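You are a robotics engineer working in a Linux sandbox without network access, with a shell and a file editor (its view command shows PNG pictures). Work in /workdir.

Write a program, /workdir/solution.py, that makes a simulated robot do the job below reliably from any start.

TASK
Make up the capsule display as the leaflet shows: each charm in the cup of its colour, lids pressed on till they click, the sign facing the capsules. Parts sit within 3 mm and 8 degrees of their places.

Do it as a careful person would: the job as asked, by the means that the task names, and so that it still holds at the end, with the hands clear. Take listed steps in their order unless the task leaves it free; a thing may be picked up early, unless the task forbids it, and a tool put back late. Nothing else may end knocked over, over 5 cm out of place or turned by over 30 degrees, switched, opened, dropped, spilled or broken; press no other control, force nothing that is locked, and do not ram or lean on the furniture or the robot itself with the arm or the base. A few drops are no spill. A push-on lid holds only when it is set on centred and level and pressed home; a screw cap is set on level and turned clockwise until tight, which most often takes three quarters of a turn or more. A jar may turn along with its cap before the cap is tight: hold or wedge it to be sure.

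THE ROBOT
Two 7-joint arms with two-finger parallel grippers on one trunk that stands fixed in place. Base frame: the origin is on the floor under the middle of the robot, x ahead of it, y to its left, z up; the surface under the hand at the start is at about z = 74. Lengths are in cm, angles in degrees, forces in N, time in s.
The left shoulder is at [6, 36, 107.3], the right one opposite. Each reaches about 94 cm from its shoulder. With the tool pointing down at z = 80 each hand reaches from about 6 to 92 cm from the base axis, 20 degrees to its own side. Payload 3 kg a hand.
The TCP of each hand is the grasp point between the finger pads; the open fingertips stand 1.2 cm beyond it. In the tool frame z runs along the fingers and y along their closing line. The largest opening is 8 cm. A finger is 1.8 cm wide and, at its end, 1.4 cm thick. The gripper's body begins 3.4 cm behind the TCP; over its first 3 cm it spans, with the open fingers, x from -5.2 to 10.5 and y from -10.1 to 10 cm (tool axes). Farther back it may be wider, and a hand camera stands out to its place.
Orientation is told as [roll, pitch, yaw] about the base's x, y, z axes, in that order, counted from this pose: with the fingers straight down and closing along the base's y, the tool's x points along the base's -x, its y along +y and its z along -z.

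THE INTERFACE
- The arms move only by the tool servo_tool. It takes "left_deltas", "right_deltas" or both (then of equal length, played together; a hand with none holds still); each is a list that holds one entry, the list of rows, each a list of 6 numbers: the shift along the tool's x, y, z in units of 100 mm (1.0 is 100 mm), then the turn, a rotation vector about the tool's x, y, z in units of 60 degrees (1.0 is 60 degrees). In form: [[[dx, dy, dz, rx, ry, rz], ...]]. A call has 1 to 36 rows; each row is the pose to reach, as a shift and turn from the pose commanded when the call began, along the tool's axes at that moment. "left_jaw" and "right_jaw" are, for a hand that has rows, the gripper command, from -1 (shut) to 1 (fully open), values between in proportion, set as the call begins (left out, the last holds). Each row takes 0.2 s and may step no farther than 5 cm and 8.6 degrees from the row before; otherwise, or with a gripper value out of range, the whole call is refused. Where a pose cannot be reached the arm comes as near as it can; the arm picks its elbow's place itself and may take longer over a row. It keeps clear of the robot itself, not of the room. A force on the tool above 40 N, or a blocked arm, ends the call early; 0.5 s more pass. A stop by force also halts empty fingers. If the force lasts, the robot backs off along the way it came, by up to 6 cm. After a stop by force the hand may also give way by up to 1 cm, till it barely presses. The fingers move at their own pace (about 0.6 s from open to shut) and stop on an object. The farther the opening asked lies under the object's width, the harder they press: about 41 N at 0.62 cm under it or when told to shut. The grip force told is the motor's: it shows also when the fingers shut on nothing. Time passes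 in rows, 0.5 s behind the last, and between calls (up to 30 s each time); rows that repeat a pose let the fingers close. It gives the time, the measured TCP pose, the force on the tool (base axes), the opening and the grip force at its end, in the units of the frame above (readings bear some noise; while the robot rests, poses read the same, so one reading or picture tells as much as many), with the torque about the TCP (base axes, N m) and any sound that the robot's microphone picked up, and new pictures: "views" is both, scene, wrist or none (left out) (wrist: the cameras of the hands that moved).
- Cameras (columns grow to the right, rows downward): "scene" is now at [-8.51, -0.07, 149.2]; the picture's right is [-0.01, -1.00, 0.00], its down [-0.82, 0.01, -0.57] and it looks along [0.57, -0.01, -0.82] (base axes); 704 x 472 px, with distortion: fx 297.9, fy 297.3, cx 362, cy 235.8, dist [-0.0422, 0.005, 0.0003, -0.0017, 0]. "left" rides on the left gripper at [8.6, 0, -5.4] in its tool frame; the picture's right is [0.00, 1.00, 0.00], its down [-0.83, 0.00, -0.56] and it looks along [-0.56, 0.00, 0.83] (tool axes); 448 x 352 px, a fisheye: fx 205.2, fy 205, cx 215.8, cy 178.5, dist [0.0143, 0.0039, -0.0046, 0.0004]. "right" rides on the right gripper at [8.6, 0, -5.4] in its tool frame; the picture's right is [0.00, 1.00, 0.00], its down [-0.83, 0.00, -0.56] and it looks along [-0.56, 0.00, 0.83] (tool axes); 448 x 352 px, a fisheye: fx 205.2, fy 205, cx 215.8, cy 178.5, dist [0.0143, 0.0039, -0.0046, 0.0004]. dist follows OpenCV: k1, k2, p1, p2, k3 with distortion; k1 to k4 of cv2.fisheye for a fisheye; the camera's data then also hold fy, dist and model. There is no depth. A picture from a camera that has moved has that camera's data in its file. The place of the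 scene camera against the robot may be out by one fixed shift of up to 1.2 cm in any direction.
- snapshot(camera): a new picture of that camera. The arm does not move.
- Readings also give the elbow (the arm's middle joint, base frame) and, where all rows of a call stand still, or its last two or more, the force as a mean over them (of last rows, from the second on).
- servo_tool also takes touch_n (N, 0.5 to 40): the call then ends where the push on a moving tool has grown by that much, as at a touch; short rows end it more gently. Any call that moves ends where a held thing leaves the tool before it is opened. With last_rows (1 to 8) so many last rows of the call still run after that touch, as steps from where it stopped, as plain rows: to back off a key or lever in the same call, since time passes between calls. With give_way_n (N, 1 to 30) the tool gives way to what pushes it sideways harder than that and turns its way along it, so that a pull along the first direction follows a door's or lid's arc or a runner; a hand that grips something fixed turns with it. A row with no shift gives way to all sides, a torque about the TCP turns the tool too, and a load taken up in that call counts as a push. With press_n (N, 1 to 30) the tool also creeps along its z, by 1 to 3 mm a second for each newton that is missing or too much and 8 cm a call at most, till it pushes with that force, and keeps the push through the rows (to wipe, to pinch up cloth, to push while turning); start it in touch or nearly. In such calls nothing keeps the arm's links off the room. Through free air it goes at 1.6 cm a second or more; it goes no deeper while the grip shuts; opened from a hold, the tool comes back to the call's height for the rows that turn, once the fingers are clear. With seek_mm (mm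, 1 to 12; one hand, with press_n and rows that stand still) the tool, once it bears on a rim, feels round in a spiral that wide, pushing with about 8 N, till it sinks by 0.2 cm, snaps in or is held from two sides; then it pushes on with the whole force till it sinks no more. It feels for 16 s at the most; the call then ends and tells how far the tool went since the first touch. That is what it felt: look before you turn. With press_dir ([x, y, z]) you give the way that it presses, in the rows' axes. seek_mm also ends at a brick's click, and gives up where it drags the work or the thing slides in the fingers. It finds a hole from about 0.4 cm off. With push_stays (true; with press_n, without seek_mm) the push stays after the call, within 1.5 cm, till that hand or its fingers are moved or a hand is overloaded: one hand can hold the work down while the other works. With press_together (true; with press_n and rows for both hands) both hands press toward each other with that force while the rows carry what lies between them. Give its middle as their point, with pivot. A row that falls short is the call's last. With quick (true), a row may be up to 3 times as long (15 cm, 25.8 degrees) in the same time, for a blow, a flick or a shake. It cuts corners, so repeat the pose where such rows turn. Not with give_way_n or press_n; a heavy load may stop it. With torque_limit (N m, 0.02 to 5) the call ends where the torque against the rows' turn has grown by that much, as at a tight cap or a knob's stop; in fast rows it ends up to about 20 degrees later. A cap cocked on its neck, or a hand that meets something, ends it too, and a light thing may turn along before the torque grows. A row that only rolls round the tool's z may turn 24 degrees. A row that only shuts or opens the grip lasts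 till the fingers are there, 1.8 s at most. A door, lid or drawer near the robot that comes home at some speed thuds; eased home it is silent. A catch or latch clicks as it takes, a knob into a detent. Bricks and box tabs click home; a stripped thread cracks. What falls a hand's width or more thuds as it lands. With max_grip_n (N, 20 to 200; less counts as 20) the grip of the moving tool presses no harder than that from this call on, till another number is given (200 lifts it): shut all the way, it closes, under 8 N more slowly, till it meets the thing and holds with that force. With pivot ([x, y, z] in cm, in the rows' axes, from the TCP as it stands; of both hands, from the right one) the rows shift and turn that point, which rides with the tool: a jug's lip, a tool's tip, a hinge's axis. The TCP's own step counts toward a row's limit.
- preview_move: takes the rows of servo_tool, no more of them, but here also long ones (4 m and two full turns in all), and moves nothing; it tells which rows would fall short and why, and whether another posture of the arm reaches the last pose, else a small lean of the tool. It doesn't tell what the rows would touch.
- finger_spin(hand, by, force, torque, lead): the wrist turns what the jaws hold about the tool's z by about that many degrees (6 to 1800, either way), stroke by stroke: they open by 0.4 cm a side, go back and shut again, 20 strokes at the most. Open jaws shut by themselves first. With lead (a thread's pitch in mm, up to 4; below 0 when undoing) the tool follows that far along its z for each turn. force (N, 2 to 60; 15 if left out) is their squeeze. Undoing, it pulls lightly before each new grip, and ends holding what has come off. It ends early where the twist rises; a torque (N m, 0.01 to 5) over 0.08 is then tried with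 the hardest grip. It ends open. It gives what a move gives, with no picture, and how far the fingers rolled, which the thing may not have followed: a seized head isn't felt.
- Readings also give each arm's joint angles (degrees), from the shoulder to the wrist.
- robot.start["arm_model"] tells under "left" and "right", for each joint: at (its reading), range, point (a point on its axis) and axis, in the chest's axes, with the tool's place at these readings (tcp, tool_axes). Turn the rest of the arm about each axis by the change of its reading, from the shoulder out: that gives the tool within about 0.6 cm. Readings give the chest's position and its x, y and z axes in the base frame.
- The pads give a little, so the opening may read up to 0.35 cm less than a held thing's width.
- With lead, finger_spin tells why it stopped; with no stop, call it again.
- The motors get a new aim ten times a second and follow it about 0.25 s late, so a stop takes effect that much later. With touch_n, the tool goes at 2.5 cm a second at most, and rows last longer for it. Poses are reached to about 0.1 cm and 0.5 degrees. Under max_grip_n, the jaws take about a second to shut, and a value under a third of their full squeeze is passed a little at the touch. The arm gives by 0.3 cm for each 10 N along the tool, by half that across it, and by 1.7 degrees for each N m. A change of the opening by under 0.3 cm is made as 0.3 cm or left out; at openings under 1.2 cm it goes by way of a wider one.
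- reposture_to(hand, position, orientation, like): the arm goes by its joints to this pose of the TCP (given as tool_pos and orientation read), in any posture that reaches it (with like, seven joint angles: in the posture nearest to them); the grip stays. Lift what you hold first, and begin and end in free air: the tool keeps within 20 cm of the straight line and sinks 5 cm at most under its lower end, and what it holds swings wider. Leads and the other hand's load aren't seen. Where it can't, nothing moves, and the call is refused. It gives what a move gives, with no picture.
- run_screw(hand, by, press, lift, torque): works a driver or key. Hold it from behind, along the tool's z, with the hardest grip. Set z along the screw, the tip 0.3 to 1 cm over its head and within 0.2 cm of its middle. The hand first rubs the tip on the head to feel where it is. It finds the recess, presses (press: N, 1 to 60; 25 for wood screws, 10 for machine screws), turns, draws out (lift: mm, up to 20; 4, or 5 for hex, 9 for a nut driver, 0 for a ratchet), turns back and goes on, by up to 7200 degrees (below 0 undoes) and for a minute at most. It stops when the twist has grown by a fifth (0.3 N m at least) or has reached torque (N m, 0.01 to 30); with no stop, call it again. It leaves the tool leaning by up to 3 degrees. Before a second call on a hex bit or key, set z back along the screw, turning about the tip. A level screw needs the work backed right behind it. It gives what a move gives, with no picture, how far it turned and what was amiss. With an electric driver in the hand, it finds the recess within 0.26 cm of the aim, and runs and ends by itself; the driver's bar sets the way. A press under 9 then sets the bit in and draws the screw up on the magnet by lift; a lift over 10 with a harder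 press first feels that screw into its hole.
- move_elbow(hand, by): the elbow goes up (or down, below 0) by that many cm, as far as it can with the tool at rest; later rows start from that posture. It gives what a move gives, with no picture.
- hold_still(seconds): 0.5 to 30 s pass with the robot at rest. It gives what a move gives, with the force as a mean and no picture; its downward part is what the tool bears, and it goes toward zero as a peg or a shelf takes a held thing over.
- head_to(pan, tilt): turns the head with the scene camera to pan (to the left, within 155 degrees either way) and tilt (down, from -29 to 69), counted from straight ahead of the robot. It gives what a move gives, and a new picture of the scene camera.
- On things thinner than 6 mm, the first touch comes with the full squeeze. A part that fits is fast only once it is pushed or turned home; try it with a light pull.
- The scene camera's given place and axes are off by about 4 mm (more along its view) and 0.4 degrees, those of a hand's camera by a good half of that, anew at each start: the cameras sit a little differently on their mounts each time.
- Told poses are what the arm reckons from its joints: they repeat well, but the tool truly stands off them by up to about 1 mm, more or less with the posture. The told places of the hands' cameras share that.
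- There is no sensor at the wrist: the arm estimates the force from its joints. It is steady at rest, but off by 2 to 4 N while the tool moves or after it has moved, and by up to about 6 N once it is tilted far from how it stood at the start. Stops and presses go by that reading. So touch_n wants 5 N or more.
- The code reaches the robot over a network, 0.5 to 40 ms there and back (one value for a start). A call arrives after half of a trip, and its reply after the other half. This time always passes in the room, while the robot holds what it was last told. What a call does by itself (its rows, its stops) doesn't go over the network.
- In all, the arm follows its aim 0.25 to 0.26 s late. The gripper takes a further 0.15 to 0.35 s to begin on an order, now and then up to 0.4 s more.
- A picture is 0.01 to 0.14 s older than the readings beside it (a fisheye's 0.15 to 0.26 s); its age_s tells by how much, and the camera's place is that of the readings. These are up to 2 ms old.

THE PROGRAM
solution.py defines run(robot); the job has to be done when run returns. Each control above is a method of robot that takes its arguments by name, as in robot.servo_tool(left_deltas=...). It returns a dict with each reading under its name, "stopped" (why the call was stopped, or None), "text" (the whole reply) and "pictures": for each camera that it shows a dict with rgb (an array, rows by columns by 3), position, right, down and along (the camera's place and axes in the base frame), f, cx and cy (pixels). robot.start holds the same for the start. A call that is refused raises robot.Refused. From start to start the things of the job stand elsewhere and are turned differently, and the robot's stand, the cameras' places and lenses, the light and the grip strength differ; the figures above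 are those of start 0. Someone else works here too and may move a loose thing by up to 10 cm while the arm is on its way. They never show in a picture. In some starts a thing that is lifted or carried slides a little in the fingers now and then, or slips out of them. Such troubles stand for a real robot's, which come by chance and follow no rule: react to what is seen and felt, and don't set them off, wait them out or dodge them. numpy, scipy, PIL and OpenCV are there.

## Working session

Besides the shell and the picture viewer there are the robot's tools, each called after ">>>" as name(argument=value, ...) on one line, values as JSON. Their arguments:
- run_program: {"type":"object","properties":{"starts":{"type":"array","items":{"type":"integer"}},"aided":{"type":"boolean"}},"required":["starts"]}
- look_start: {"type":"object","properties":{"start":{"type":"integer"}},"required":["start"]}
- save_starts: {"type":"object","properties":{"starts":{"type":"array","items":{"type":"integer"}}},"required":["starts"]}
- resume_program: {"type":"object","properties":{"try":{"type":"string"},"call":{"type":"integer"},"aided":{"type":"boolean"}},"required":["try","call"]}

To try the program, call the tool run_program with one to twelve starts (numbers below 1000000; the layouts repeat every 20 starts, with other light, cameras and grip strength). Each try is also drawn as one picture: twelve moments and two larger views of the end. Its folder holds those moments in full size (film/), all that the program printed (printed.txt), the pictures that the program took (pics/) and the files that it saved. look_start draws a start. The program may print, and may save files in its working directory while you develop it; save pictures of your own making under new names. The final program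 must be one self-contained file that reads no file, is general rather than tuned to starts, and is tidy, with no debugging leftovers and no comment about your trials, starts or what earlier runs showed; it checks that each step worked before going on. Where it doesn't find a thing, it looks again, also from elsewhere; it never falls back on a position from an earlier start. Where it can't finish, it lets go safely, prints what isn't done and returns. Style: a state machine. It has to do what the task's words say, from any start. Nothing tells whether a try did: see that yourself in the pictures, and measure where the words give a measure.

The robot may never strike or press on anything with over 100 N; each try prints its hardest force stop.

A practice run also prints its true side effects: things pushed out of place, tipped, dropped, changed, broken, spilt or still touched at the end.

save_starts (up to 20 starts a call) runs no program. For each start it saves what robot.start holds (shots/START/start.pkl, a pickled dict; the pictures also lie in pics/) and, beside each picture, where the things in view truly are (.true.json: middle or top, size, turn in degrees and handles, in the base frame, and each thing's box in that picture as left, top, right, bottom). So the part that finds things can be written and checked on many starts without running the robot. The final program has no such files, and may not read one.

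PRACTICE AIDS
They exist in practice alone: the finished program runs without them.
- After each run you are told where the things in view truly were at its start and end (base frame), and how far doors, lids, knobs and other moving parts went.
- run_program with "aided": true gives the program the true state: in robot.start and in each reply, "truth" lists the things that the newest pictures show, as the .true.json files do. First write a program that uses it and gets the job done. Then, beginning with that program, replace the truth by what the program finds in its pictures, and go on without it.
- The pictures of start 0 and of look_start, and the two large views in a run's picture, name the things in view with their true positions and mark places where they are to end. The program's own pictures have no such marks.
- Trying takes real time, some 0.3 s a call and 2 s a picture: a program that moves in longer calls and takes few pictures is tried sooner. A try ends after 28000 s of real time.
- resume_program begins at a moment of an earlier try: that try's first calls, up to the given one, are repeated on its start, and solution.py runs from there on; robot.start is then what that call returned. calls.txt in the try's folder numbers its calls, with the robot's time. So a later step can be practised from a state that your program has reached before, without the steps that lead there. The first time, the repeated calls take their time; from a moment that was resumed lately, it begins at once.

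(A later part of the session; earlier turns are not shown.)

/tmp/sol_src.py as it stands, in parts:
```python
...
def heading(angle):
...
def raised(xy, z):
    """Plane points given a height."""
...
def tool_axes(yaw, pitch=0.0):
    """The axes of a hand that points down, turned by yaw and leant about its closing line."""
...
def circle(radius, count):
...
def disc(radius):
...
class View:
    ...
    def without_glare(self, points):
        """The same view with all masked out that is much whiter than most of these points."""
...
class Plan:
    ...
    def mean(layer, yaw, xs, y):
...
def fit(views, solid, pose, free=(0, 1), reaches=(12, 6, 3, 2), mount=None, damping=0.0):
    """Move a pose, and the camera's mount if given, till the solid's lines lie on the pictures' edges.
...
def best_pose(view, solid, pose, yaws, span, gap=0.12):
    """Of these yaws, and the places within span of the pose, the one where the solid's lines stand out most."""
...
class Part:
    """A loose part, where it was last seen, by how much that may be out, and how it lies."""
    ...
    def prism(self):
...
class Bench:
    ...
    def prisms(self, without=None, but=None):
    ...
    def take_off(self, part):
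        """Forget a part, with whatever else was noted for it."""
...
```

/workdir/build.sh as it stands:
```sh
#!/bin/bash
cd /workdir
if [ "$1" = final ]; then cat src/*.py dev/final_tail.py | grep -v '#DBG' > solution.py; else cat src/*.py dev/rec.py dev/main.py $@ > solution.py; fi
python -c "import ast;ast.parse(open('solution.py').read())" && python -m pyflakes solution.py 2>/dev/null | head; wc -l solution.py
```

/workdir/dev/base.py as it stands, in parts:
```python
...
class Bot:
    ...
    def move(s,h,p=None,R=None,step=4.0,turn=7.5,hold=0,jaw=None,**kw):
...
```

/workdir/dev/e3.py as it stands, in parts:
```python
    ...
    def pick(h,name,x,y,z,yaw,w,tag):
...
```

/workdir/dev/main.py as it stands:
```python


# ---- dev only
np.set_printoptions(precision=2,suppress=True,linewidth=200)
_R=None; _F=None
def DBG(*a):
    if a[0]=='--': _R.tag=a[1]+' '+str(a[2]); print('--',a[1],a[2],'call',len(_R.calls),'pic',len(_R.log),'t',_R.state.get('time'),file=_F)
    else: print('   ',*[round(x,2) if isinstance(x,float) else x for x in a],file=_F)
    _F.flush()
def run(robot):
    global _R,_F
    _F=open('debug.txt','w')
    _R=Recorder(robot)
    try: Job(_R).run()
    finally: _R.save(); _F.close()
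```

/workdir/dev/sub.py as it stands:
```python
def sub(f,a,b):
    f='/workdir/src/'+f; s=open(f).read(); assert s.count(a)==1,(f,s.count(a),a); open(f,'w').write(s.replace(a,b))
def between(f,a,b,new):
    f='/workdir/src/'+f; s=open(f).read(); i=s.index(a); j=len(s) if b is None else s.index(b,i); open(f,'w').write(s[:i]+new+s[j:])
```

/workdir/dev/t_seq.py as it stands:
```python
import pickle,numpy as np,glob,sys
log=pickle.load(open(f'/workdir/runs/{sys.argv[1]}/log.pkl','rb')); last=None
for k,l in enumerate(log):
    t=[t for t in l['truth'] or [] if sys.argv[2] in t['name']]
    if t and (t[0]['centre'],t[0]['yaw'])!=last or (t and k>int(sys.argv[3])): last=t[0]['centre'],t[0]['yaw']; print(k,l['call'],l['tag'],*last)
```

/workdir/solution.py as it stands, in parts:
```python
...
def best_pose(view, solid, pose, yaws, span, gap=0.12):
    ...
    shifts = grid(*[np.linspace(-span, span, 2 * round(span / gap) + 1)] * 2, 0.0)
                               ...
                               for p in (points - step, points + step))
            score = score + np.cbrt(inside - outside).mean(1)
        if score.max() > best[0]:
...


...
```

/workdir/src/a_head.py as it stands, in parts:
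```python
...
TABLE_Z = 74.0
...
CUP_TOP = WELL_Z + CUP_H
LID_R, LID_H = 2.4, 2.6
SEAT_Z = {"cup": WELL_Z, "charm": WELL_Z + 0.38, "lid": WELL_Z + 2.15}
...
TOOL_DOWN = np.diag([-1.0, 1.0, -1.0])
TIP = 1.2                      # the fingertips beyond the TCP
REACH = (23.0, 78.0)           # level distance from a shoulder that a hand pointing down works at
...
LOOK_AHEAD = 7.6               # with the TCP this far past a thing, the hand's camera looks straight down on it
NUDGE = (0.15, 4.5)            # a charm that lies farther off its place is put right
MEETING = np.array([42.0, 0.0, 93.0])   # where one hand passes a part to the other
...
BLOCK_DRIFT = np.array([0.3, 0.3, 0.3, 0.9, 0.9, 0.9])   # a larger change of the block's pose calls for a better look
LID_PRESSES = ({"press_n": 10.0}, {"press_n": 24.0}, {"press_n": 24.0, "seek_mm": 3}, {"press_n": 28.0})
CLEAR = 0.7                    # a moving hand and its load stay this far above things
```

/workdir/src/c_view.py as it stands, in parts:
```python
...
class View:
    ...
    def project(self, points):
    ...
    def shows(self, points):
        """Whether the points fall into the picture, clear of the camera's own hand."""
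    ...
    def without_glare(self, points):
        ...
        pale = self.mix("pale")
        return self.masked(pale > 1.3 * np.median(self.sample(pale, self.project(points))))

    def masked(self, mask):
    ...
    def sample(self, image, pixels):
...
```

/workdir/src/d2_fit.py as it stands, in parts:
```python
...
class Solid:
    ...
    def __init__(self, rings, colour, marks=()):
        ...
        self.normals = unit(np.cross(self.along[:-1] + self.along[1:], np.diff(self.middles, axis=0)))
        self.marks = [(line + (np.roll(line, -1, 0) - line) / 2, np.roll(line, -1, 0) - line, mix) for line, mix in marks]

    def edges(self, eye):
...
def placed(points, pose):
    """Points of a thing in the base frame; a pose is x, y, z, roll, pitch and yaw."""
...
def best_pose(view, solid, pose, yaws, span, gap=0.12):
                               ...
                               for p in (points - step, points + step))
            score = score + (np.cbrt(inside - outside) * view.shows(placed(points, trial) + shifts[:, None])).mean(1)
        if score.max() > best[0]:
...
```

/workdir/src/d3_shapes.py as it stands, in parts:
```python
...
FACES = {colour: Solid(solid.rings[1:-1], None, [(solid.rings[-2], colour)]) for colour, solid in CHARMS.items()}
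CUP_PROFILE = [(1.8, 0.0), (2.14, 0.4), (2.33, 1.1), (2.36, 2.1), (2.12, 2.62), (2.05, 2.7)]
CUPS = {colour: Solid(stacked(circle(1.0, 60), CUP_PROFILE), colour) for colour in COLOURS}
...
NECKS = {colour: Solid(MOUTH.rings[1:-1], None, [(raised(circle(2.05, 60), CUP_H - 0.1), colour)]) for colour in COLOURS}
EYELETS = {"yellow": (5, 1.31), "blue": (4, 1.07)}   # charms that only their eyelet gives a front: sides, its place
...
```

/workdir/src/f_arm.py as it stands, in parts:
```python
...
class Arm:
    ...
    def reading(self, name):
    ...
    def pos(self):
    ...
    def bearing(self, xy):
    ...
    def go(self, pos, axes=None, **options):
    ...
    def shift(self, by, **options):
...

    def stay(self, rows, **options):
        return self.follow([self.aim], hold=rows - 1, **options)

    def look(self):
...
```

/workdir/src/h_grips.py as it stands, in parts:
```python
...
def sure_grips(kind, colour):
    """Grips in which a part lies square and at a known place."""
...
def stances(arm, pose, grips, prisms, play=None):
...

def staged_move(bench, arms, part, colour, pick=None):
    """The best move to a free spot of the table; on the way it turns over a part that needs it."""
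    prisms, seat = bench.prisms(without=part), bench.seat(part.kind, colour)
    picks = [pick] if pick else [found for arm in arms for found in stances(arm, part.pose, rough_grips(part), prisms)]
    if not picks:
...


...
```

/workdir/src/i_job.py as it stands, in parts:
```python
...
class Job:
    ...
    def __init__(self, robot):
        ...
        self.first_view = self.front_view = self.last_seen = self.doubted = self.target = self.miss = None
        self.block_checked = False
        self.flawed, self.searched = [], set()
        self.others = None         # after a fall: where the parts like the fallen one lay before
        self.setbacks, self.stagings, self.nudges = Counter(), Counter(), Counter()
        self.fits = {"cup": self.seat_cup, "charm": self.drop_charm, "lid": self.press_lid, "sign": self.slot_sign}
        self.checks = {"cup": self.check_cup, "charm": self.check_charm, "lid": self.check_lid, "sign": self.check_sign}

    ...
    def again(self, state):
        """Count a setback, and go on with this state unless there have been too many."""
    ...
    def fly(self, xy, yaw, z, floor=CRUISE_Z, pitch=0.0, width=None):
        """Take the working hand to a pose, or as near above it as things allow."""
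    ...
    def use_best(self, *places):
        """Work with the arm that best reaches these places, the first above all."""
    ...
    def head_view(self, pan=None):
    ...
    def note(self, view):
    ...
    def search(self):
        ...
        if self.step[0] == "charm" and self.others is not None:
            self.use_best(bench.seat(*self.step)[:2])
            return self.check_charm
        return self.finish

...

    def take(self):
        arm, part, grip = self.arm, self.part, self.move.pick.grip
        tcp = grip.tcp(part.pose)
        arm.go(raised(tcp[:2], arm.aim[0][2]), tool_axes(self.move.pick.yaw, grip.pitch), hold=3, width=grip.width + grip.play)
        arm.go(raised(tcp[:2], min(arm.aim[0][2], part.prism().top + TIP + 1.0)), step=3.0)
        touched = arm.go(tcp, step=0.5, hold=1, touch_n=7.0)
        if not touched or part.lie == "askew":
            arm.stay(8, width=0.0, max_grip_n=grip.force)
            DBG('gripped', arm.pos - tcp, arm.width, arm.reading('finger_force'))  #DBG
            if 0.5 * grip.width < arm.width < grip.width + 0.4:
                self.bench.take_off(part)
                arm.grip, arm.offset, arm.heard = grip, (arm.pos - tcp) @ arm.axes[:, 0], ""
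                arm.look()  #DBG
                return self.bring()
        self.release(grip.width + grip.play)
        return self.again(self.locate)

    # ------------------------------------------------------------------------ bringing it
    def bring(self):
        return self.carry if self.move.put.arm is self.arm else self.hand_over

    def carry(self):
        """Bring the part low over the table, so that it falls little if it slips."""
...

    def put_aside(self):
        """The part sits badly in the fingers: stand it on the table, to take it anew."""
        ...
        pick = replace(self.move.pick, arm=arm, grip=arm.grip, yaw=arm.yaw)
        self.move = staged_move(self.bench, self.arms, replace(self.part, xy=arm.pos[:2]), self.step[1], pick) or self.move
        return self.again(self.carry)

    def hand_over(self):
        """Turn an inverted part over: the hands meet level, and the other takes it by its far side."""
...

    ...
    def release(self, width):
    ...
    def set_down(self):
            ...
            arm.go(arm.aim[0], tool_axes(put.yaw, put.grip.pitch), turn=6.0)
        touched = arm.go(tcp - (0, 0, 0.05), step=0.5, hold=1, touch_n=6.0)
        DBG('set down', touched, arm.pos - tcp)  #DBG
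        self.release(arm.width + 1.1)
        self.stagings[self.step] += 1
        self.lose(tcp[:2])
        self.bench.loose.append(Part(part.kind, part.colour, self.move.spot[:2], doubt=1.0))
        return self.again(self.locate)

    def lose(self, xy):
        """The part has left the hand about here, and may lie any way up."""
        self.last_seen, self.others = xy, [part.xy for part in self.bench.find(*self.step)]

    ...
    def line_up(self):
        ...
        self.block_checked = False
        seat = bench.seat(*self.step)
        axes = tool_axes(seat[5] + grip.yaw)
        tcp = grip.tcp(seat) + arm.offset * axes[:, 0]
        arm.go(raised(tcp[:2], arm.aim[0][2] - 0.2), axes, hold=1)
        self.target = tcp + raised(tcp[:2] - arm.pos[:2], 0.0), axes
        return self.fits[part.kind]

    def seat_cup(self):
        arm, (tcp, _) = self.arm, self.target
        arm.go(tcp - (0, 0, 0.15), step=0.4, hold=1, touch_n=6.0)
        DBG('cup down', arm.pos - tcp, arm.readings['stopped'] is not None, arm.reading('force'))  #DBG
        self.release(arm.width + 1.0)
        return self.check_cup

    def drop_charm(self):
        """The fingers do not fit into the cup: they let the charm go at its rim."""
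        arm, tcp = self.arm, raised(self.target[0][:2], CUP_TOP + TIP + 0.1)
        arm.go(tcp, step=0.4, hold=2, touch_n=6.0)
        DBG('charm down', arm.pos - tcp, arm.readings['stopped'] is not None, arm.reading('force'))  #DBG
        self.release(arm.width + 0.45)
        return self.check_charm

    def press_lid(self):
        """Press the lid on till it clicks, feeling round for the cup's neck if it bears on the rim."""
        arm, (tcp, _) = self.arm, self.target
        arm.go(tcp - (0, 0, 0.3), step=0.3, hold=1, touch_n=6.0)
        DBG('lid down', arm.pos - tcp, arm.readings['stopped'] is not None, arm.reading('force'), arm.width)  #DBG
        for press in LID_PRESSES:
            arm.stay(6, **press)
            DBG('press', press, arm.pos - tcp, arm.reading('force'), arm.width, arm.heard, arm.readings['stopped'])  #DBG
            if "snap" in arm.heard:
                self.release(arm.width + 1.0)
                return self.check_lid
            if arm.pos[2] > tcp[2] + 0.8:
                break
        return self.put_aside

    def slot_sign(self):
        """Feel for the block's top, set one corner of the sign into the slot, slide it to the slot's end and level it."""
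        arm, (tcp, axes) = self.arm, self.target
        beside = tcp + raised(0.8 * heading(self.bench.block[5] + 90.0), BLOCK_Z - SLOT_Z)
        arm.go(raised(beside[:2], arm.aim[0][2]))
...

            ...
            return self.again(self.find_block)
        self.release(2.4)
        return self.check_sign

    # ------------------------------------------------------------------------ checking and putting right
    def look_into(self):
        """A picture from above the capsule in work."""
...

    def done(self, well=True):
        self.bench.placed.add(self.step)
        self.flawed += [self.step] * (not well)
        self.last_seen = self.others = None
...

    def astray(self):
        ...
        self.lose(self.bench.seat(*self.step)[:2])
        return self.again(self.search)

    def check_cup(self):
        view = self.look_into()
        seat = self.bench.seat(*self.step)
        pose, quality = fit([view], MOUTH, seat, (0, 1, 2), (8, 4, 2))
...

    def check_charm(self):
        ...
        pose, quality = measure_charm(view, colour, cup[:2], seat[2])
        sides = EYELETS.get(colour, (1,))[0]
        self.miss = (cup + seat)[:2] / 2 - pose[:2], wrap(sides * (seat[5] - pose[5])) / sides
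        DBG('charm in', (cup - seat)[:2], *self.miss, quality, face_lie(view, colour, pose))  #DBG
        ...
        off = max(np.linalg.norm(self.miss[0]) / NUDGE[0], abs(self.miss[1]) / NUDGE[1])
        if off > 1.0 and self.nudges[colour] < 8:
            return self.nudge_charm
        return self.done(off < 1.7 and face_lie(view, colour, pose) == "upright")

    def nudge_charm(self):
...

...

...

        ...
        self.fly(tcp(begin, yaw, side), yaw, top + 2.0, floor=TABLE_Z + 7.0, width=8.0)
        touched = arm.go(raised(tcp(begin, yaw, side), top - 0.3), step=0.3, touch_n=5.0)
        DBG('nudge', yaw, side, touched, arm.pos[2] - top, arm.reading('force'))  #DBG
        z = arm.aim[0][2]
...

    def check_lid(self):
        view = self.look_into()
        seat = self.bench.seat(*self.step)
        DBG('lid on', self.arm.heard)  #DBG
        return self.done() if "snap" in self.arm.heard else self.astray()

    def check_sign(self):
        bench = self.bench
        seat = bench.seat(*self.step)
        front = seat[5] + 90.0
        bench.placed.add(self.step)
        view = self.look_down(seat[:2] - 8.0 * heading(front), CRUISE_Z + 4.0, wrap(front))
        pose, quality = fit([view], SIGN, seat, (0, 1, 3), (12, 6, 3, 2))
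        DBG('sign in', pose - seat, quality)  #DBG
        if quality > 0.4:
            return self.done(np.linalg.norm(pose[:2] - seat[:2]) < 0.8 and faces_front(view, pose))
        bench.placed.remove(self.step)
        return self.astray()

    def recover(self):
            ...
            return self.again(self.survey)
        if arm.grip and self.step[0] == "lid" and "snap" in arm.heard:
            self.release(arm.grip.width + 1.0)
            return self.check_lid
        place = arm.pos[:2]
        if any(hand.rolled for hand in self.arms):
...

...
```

View /workdir/v/a.png

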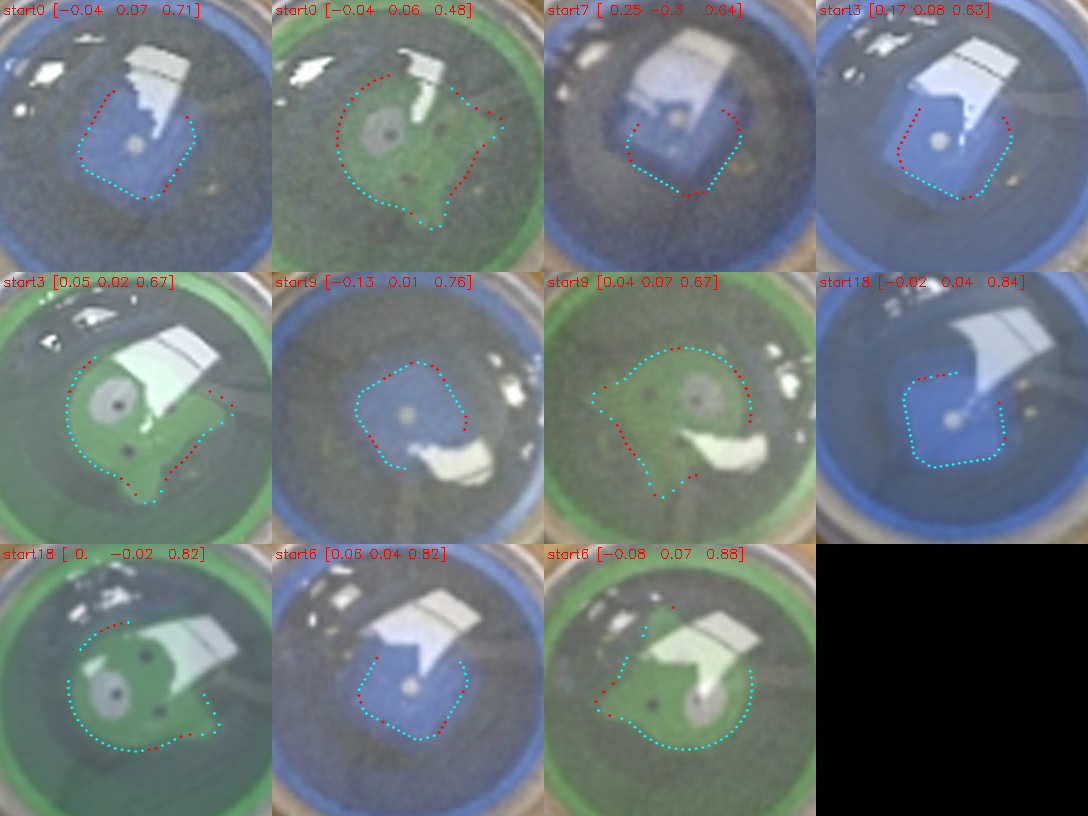

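```bash
cd /workdir/dev && cat > ed.py <<'EOF'
from sub import *
sub('d2_fit.py','''            score = score + (np.cbrt(inside - outside) * view.shows(placed(points, trial) + shifts[:, None])).mean(1)''','''            score = score + np.cbrt(inside - outside).mean(1)''')
sub('d3_shapes.py','''CUP_PROFILE =''','''FACES["blue"].mark(raised(circle(0.13, 24), 1.7), "pale")
CUP_PROFILE =''')
sub('d2_fit.py','''        self.marks = [(line + (np.roll(line, -1, 0) - line) / 2, np.roll(line, -1, 0) - line, mix) for line, mix in marks]
''','''        self.marks = []
        for line, mix in marks:
            self.mark(line, mix)

    def mark(self, line, mix):
        along = np.roll(line, -1, 0) - line
        self.marks.append((line + along / 2, along, mix))
''')
sub('c_view.py','''        return self.masked(pale > 1.3 * np.median(self.sample(pale, self.project(points))))''','''        glare = pale > 1.3 * np.median(self.sample(pale, self.project(points)))
        return self.masked(cv2.morphologyEx(glare.astype(np.uint8), cv2.MORPH_OPEN, disc(4)))''')
EOF
python ed.py; python t_thru.py '01[5-8]_*'
```

```text
16_start0 pi [-0.06  0.01  0.7 ] | 16_start0 ye [-0.02 -0.08  0.83] | 16_start0 bl [-0.05  0.07  0.85] | 16_start0 gr [-0.01  0.04  0.57] | 16_start7 pi [-0.02 -0.06  0.88] | 16_start7 ye [0.17 0.09 0.74] | 16_start7 bl [ 0.13 -0.11  0.52] | 17_start3 pi [0.81 0.16 0.38] | 17_start3 ye [-0.03 -0.01  0.87] | 17_start3 bl [-0.    0.02  0.87] | 17_start3 gr [0.03 0.03 0.65] | 17_start9 pi [-0.05 -0.09  0.92] | 17_start9 ye [0.02 0.02 0.77] | 17_start9 bl [-0.11 -0.    0.73] | 17_start9 gr [0.04 0.06 0.6 ] | 18_start18 pi [ 0.12 -0.    0.95] | 18_start18 ye [ 0.06 -0.04  0.83] | 18_start18 bl [-0.02  0.03  0.94] | 18_start18 gr [-0.01 -0.02  0.83] | 18_start6 pi [-0.04  0.02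  0.97] | 18_start6 ye [-0.02  0.04  0.86] | 18_start6 bl [0.04 0.03 0.82] | 18_start6 gr [-0.08  0.07  0.83] | [ 0.04  0.01  0.78 -0.03  0.07  0.95] [0.18 0.06 0.15 0.07 0.05 0.07]
```

```bash
cd /workdir/dev && cat > ed.py <<'EOF'
from sub import *
J='i_job.py'
sub('a_head.py','NUDGE = (0.15, 4.5)            # a charm that lies farther off its place is put right',
'''NUDGE = (0.12, 4.0)            # a charm that lies farther off its place is put right
SHAKEN = 0.21                  # and one that its lid has shaken farther than this is uncovered again''')
between('a_head.py','LID_PRESSES =','CLEAR =','''LID_PRESSES = (9.0, 16.0, 23.0, 29.0)   # newtons, tried in turn till the lid clicks
GIVE = 0.009                   # for each newton that it presses down, a hand gives this far away from its shoulder
''')
sub(J,'''        self.block_checked = False
        self.flawed, self.searched = [], set()
''','''        self.block_checked = self.delivered = False
        self.flawed, self.searched = set(), set()
        self.cup_offsets = {}      # how each cup stands off the middle of its well
''')
sub(J,'self.setbacks, self.stagings, self.nudges = Counter(), Counter(), Counter()','self.setbacks, self.stagings, self.nudges, self.liftings = Counter(), Counter(), Counter(), Counter()')
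sub(J,'"lid": self.press_lid,','"lid": self.set_lid,')
between(J,'    def take(self):','    # ------------------------------------------------------------------------ bringing it','''    def take(self):
        return self.bring() if self.grasp() else self.again(self.locate)

    def grasp(self):
        """Sink round the part and shut the fingers; tell whether they hold it."""
        arm, part, grip = self.arm, self.part, self.move.pick.grip
        tcp = grip.tcp(part.pose)
        arm.go(raised(tcp[:2], arm.aim[0][2]), tool_axes(self.move.pick.yaw, grip.pitch), hold=3, width=grip.width + grip.play)
        arm.go(raised(tcp[:2], min(arm.aim[0][2], part.prism().top + TIP + 1.0)), step=3.0)
        touched = arm.go(tcp, step=0.5, hold=1, touch_n=7.0)
        if not touched or part.lie == "askew":
            arm.stay(8, width=0.0, max_grip_n=grip.force)
            DBG('gripped', arm.pos - tcp, arm.width, arm.reading('finger_force'))  #DBG
            if 0.5 * grip.width < arm.width < grip.width + 0.4:
                self.bench.take_off(part)
                arm.grip, arm.offset, arm.heard, self.delivered = grip, (arm.pos - tcp) @ arm.axes[:, 0], "", False
                arm.look()  #DBG
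                return True
        self.release(grip.width + grip.play)
        return False

''')
sub(J,'''        touched = arm.go(tcp - (0, 0, 0.05), step=0.5, hold=1, touch_n=6.0)
        DBG('set down', touched, arm.pos - tcp)  #DBG
''','''        arm.go(tcp - (0, 0, 0.05), step=0.5, hold=1, touch_n=6.0)
        DBG('set down', arm.pos - tcp)  #DBG
''')
sub(J,'''doubt=1.0))
        return self.again(self.locate)
''','''doubt=1.0))
        if part.kind == "lid" and part.lie == "upright" and self.liftings[self.step[1]]:
            self.step, self.delivered = ("charm", self.step[1]), True
            return self.check
        return self.again(self.locate)
''')
between(J,'''        seat = bench.seat(*self.step)
        axes = tool_axes(seat[5] + grip.yaw)''','    def slot_sign(self):','''        seat = bench.seat(*self.step)
        seat[:2] += self.cup_offsets[self.step[1]] if part.kind == "lid" else 0.0
        axes = tool_axes(seat[5] + grip.yaw)
        self.target = grip.tcp(seat) + arm.offset * axes[:, 0]
        arm.go(raised(self.target[:2], arm.aim[0][2] - 0.2), axes, hold=1)
        return self.fits[part.kind]

    def let_go(self, play):
        DBG('down', self.arm.pos - self.target, self.arm.readings['stopped'] is not None, self.arm.reading('force'))  #DBG
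        self.delivered = True
        self.release(self.arm.width + play)
        return self.checks[self.step[0]]

    def seat_cup(self):
        self.arm.sink(self.target + (0, 0, 0.05))
        return self.let_go(1.0)

    def drop_charm(self):
        """The fingers do not fit into the cup: they let the charm go at its rim."""
        self.arm.sink(raised(self.target[:2], CUP_TOP + TIP + 0.1))
        return self.let_go(0.45)

    def set_lid(self):
        """Let the lid go at the cup's rim: it centres itself, where a held one would shove the cup and shake the charm."""
        self.arm.sink(self.target + (0, 0, 0.42))
        return self.let_go(1.0)

    def press_lid(self):
        """Press the lid home with the shut fingers, harder each time till it clicks."""
        arm, xy = self.arm, self.bench.seat(*self.step)[:2] + self.cup_offsets[self.step[1]]
        top = SEAT_Z["lid"] + LID_H + TIP
        self.fly(xy, arm.yaw, top + 1.6, top + 1.6, width=0.0)
        arm.sink(raised(xy, top - 0.3))
        DBG('lid touched', arm.pos - raised(xy, top), arm.reading('force'), arm.width)  #DBG
        for force, more in zip(LID_PRESSES, np.diff(LID_PRESSES, prepend=4.0)):
            if "snap" not in arm.heard and abs(arm.pos[2] - top) < 0.7:
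                arm.shift(raised(-GIVE * more * heading(arm.bearing(xy)), 0.0), step=0.04, hold=4, press_n=force)
                DBG('press', force, arm.pos - raised(xy, top), arm.reading('force'), arm.heard)  #DBG
        arm.shift((0, 0, 2.0), step=0.5, hold=1)
        return self.check_lid if "snap" in arm.heard else self.again(self.lift_lid)

    def lift_lid(self):
        """Take a lid that has not clicked off its cup again."""
        bench, colour = self.bench, self.step[1]
        self.liftings[colour] += 1
        seat = bench.seat(*self.step)
        self.part = Part("lid", None, seat[:2] + self.cup_offsets[colour], z=seat[2] + 0.1)
        picks = stances(self.arm, self.part.pose, sure_grips(*self.step), bench.prisms(but=colour))
        self.move = staged_move(bench, self.arms, self.part, colour, picks)
        if self.move is None:
            return self.finish
        self.fly(self.part.xy, self.move.pick.yaw, TABLE_Z + 9.0, TABLE_Z + 9.0, width=8.0)
        return self.carry if self.grasp() else self.again(self.check_lid)

''')
sub(J,'''        arm, (tcp, axes) = self.arm, self.target
        beside =''','''        arm, axes = self.arm, self.arm.aim[1]
        tcp = self.target + raised(self.target[:2] - arm.pos[:2], 0.0)
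        beside =''')
sub(J,'''        self.release(2.4)
        return self.check_sign
''','''        return self.let_go(2.1)
''')
sub(J,'''    def look_into(self):''','''    def check(self):
        self.use_best(self.bench.seat(*self.step)[:2])
        return self.checks[self.step[0]]

    def look_into(self):''')
sub(J,'''            self.use_best(bench.seat(*self.step)[:2])
            return self.check_charm
''','''            return self.check
''')
between(J,'        self.flawed += [self.step]','    def check_cup(self):','''        self.flawed = self.flawed - {self.step} if well else self.flawed | {self.step}
        self.last_seen = self.others = None
        self.delivered = False
        return self.choose

    def astray(self):
        """The part is not in its place: look for it from there."""
        self.delivered = False
        self.lose(self.bench.seat(*self.step)[:2])
        return self.again(self.search)

''')
sub(J,'''        sides = EYELETS.get(colour, (1,))[0]
''','''        self.cup_offsets[colour], sides = (cup - seat)[:2], EYELETS.get(colour, (1,))[0]
''')
sub(J,'''        if off > 1.0 and self.nudges[colour] < 8:
            return self.nudge_charm
        return self.done(off < 1.7 and''','''        if off > 1.0 and self.nudges[colour] < 8 + 3 * self.liftings[colour]:
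            return self.nudge_charm
        return self.done(off < 2.0 and''')
sub(J,'''        touched = arm.go(raised(tcp(begin, yaw, side), top - 0.3), step=0.3, touch_n=5.0)
        DBG('nudge', yaw, side, touched, arm.pos[2] - top, arm.reading('force'))  #DBG''','''        arm.go(raised(tcp(begin, yaw, side), top - 0.3), step=0.3, touch_n=5.0)
        DBG('nudge', yaw, side, arm.pos[2] - top, arm.reading('force'))  #DBG''')
between(J,'    def check_lid(self):','    def check_sign(self):','''    def check_lid(self):
        """See through the lid whether it sits on the cup's neck, and whether the charm has kept its place."""
        colour, view, clicked = self.step[1], self.look_into(), "snap" in self.arm.heard
        seat = self.bench.seat("charm", colour)
        cup, quality = fit([view], NECKS[colour], self.bench.seat("cup", colour), (0, 1), (5, 3, 2))
        if quality < 0.6 and not clicked:
            return self.astray()
        self.cup_offsets[colour] = (cup - seat)[:2]
        seat[:2] += self.cup_offsets[colour] / 2
        off = np.linalg.norm(covered_charm(view, colour, seat)[:2] - seat[:2])
        DBG('lid on', clicked, quality, self.cup_offsets[colour], covered_charm(view, colour, seat)[:2] - seat[:2], off)  #DBG
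        if clicked:
            self.flawed |= {("charm", colour)} if off > 0.32 else set()
            return self.done()
        worth_it = self.liftings[colour] < 3 and ("charm", colour) not in self.flawed
        return self.lift_lid if off > SHAKEN and worth_it else self.press_lid

''')
sub(J,'''        if arm.grip and self.step[0] == "lid" and "snap" in arm.heard:
            self.release(arm.grip.width + 1.0)
            return self.check_lid
''','')
sub(J,'''            return self.again(self.search)
        self.note(self.head_view())
''','''            return self.again(self.search)
        if self.delivered:
            return self.again(self.checks[self.step[0]])
        self.note(self.head_view())
''')
sub(J,'''        self.move = staged_move(self.bench, self.arms, replace(self.part, xy=arm.pos[:2]), self.step[1], pick) or self.move
''','')
between(J,'    def put_aside(self):','    def hand_over(self):','')
sub('h_grips.py','def staged_move(bench, arms, part, colour, pick=None):','def staged_move(bench, arms, part, colour, picks=None):')
sub('h_grips.py','picks = [pick] if pick else [found for','picks = picks or [found for')
sub('f_arm.py','''    def stay(self''','''    def sink(self, pos):
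        """Go down to a place, or till something is touched; on the way the servo's side error is taken out."""
        for z in np.linspace(self.aim[0][2], pos[2], 4)[1:]:
            if self.go(raised(self.aim[0][:2] + pos[:2] - self.pos[:2], z), step=0.2, hold=1, touch_n=6.0):
                break

    def stay(self''')
open('/workdir/src/d3_shapes.py','a').write('''

def covered_charm(view, colour, seat):
    """The pose of a charm near its seat under a lid, through which only its lit face shows."""
    pose = best_pose(view, FACES[colour], seat, [seat[5]], 0.6)
    clear = view.without_glare(raised(seat[:2] + circle(1.3, 16), CUP_TOP - 0.6))
    return fit([clear], FACES[colour], pose, (0, 1), (4, 2))[0]
''')
EOF
python ed.py; cd ..; ./build.sh; grep -n "put_aside\|self.target\|seek_mm" src/*.py | cut -c1-140; grep -n "def spot_parts" -A32 src/d1_plan.py | grep -n "Part(" 
```

```text
1928 solution.py
src/f_arm.py:120:        if "as was asked" in stopped or "seek_mm" in options:
src/i_job.py:17:        self.first_view = self.front_view = self.last_seen = self.doubted = self.target = self.miss = None
src/i_job.py:356:        self.target = grip.tcp(seat) + arm.offset * axes[:, 0]
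src/i_job.py:357:        arm.go(raised(self.target[:2], arm.aim[0][2] - 0.2), axes, hold=1)
src/i_job.py:361:        DBG('down', self.arm.pos - self.target, self.arm.readings['stopped'] is not None, self.arm.reading('force'))  #DBG
src/i_job.py:367:        self.arm.sink(self.target + (0, 0, 0.05))
src/i_job.py:372:        self.arm.sink(raised(self.target[:2], CUP_TOP + TIP + 0.1))
src/i_job.py:377:        self.arm.sink(self.target + (0, 0, 0.42))
src/i_job.py:410:        tcp = self.target + raised(self.target[:2] - arm.pos[:2], 0.0)
src/i_job.py:427:            arm.stay(8, press_n=8.0, seek_mm=3)
9:164-                parts.append(Part("cup" if size > 9.5 else "charm", colour, plan.xy[blob].mean(0)))
31:186-            lids.append(Part("lid", None, place))
```

```bash
cd /workdir/dev && cat > ed.py <<'EOF'
from sub import *
J='i_job.py'
sub(J,'arm.grip, arm.offset, arm.heard, self.delivered = grip, (arm.pos - tcp) @ arm.axes[:, 0], "", False','arm.grip, arm.offset, self.delivered = grip, (arm.pos - tcp) @ arm.axes[:, 0], False')
sub(J,'''        self.delivered = False
        return self.choose
''','''        self.delivered = False
        for arm in self.arms:
            arm.heard = ""
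        return self.choose
''')
EOF
python ed.py; cat > e_only.py <<'EOF'


# ---- experiment: some steps only
STEPS=[('cup','blue'),('charm','blue'),('lid','blue'),('sign','teal')]
SHAKEN=0.0
EOF
cd ..; ./build.sh dev/e_only.py
```

```text
1935 solution.py
```

>>> run_program(starts=[12], aided=true)

```text
start 12: the program ran to its end; ended at 440 s after 236 calls; force stops 0; side effects: none; picture: runs/024_start12/film.png
truly, at the start (base frame, cm): capsule display block middle [60.3, -9.1, 75.2], turned -90.0 degrees; capsule cup middle [50.9, 18.2, 75.3], turned -74.0 degrees; heart charm middle [50.8, -21.6, 74.6], turned -102.0 degrees; capsule cup middle [39.4, -0.1, 75.3], turned -29.0 degrees; star charm middle [70.2, -9.6, 74.6], turned 49.0 degrees; capsule cup middle [43.7, 15.8, 75.3], turned 175.0 degrees; dice charm middle [43.9, 6.5, 74.8], turned 50.0 degrees; capsule cup middle [69.6, 18.3, 75.3], turned 164.0 degrees; bear charm middle [49.7, -4.4, 74.6], turned -23.0 degrees; capsule sign middle [57.5, -34.3, 78.8], turned -78.0 degrees; capsule lid middle [41.9, -22.2, 75.3], turned 172.0 degrees; capsule lid middle [44.7, -32.5, 75.3], turned -151.0 degrees; capsule lid middle [43.2, -9.8, 75.3], turned -156.0 degrees; capsule lid middle [78.1, -33.1, 75.3], turned 39.0 degrees; sign rest middle [57.5, -34.3, 75.1], turned -78.0 degrees; leaflet middle [86.1, -2.0, 87.3], turned -85.0 degrees
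truly, at the end (base frame, cm): capsule display block middle [60.3, -9.3, 75.2], turned -90.0 degrees; capsule cup middle [50.9, 18.2, 75.3], turned -74.0 degrees; heart charm middle [50.8, -21.6, 74.6], turned -102.0 degrees; capsule cup middle [39.4, -0.1, 75.3], turned -29.0 degrees; star charm middle [70.2, -9.6, 74.6], turned 49.0 degrees; capsule cup middle [58.6, -12.6, 76.7], turned 173.0 degrees; dice charm middle [58.5, -12.6, 76.6], turned -90.0 degrees; capsule cup middle [69.6, 18.3, 75.3], turned 164.0 degrees; bear charm middle [49.7, -4.4, 74.6], turned -23.0 degrees; capsule sign middle [64.0, -9.3, 79.6], turned -90.0 degrees; capsule lid middle [58.6, -12.6, 78.9], turned 168.0 degrees; capsule lid middle [44.7, -32.5, 75.3], turned -151.0 degrees; capsule lid middle [47.0, 8.5, 75.3], turned -156.0 degrees; capsule lid middle [78.1, -33.1, 75.3], turned 39.0 degrees; letter bead middle [49.9, 45.4, 75.6], turned -95.0 degrees; flower bead middle [49.9, 40.8, 75.4], turned -90.0 degrees
The display is made up.
```

```bash
cd /workdir && grep -v "^--\|block\|measure\|still\|move\|gripped\|carried\|calib" runs/024_start12/debug.txt | cut -c1-150; python dev/t_seq.py 024_start12 dice 999;  python dev/t_seq.py 024_start12 block 999
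```

```text
    down [ 0.04 -0.    0.05] False [-2.2, -1.9, 0.2]
    cup in [ 0.08  0.04 -0.02  0.    0.    0.  ] 1.0
    down [-0.06  0.1   1.54] False [-1.0, -1.6, 0.5]
    charm in [0.07 0.04] [ 0.31 -0.22] -0.67 0.87 upright
    nudge 0.51 -1 0.06 [-1.2, 0.0, 2.5]
    charm in [ 0.1  -0.01] [ 0.   -0.03] -0.13 0.88 upright
    down [-0.05 -0.05  0.48] False [-1.4, -0.8, 0.7]
    lid on False 1.0 [0.09 0.  ] [-0.01  0.05] 0.05
    set down [-0.06  0.03  0.03]
    charm in [0.1  0.03] [ 0.   -0.03] 1.2 0.87 upright
    down [0.01 0.08 0.44] False [-3.3, -0.6, 1.6]
    lid on False 1.0 [0.03 0.06] [0.13 0.17] 0.22
    set down [ 0.01  0.03 -0.05]
    charm in [0.02 0.07] [-0.09 -0.14] 0.82 0.9 upright
    nudge 0.0 -1 0.06 [-1.0, 0.1, 1.9]
    charm in [0.03 0.01] [ 0.08 -0.01] -0.11 0.94 upright
    down [-0.11 -0.06  0.44] False [-0.3, -1.4, 1.6]
    lid on False 1.0 [0.01 0.02] [-0.04  0.03] 0.05
    set down [-0.02 -0.04 -0.01]
    charm in [0.02 0.02] [ 0.05 -0.01] 0.87 0.92 upright
    down [-0.04 -0.03  0.48] False [-0.3, 0.4, 0.5]
    lid on False 1.0 [0.   0.03] [-0.03  0.03] 0.04
    lid touched [0.02 0.02 0.26] [-1.9, 0.9, 2.7] 0.0
    press 9.0 [0.09 0.05 0.22] [-2.7, 1.1, 8.1] 
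    press 16.0 [0.07 0.05 0.19] [-2.0, 0.5, 15.7] 
    press 23.0 [0.08 0.07 0.09] [-2.7, 0.3, 22.5] snap
    lid on True 1.0 [0.08 0.09] [-0.02  0.06] 0.06
    sign fit 1.0
    sign [ 57.4  -34.3   74.6    0.     0.   -78.25] 0.98
    probe [ 0.11 -0.03  0.11] [-2.0, -1.3, 5.5]
    sign down [ 0.12 -0.19  0.  ] [-2.7, -0.3, 8.2]
    down [ 0.09 -0.19  0.11] False [-2.7, -0.3, 8.2]
    sign in [-0.07 -0.21  0.    1.73  0.    0.  ] 0.99
0 3 survey None [43.9, 6.5, 74.8] 50.0
18 55 take ('charm', 'blue') [43.9, 6.5, 74.9] 50.0
19 57 line_up ('charm', 'blue') [58.4, -12.5, 79.9] -89.0
20 65 check_charm ('charm', 'blue') [58.2, -12.2, 76.6] -89.0
21 71 check_charm ('charm', 'blue') [58.6, -12.4, 76.6] -89.0
28 99 lift_lid ('lid', 'blue') [58.6, -12.4, 76.6] -90.0
35 128 check_lid ('lid', 'blue') [58.6, -12.3, 76.6] -90.0
37 140 check_charm ('charm', 'blue') [58.6, -12.3, 76.6] -91.0
38 146 check_charm ('charm', 'blue') [58.4, -12.5, 76.6] -90.0
44 167 check_lid ('lid', 'blue') [58.5, -12.5, 76.6] -90.0
53 210 check_lid ('lid', 'blue') [58.6, -12.4, 76.6] -90.0
58 235 check_sign ('sign', 'teal') [58.5, -12.6, 76.6] -90.0
0 3 survey None [60.3, -9.1, 75.2] -90.0
58 235 check_sign ('sign', 'teal') [60.3, -9.3, 75.2] -90.0
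```

```bash
cd /workdir/dev && cat > ed.py <<'EOF'
from sub import *
J='i_job.py'
sub('a_head.py','TIP = 1.2                      # the fingertips beyond the TCP','TIP, SHUT_TIP = 1.2, 1.4       # the open and the shut fingertips beyond the TCP')
sub(J,'top = SEAT_Z["lid"] + LID_H + TIP','top = SEAT_Z["lid"] + LID_H + SHUT_TIP')
sub(J,'top + 1.6, top + 1.6, width=0.0','top + 1.4, top + 1.4, width=0.0')
sub(J,'arm.sink(raised(xy, top - 0.3))','arm.sink(raised(xy, top - 0.6))')
sub(J,'abs(arm.pos[2] - top) < 0.7','abs(arm.pos[2] - top) < 0.4')
EOF
python ed.py; cd ..; ./build.sh
```

```text
1930 solution.py
```

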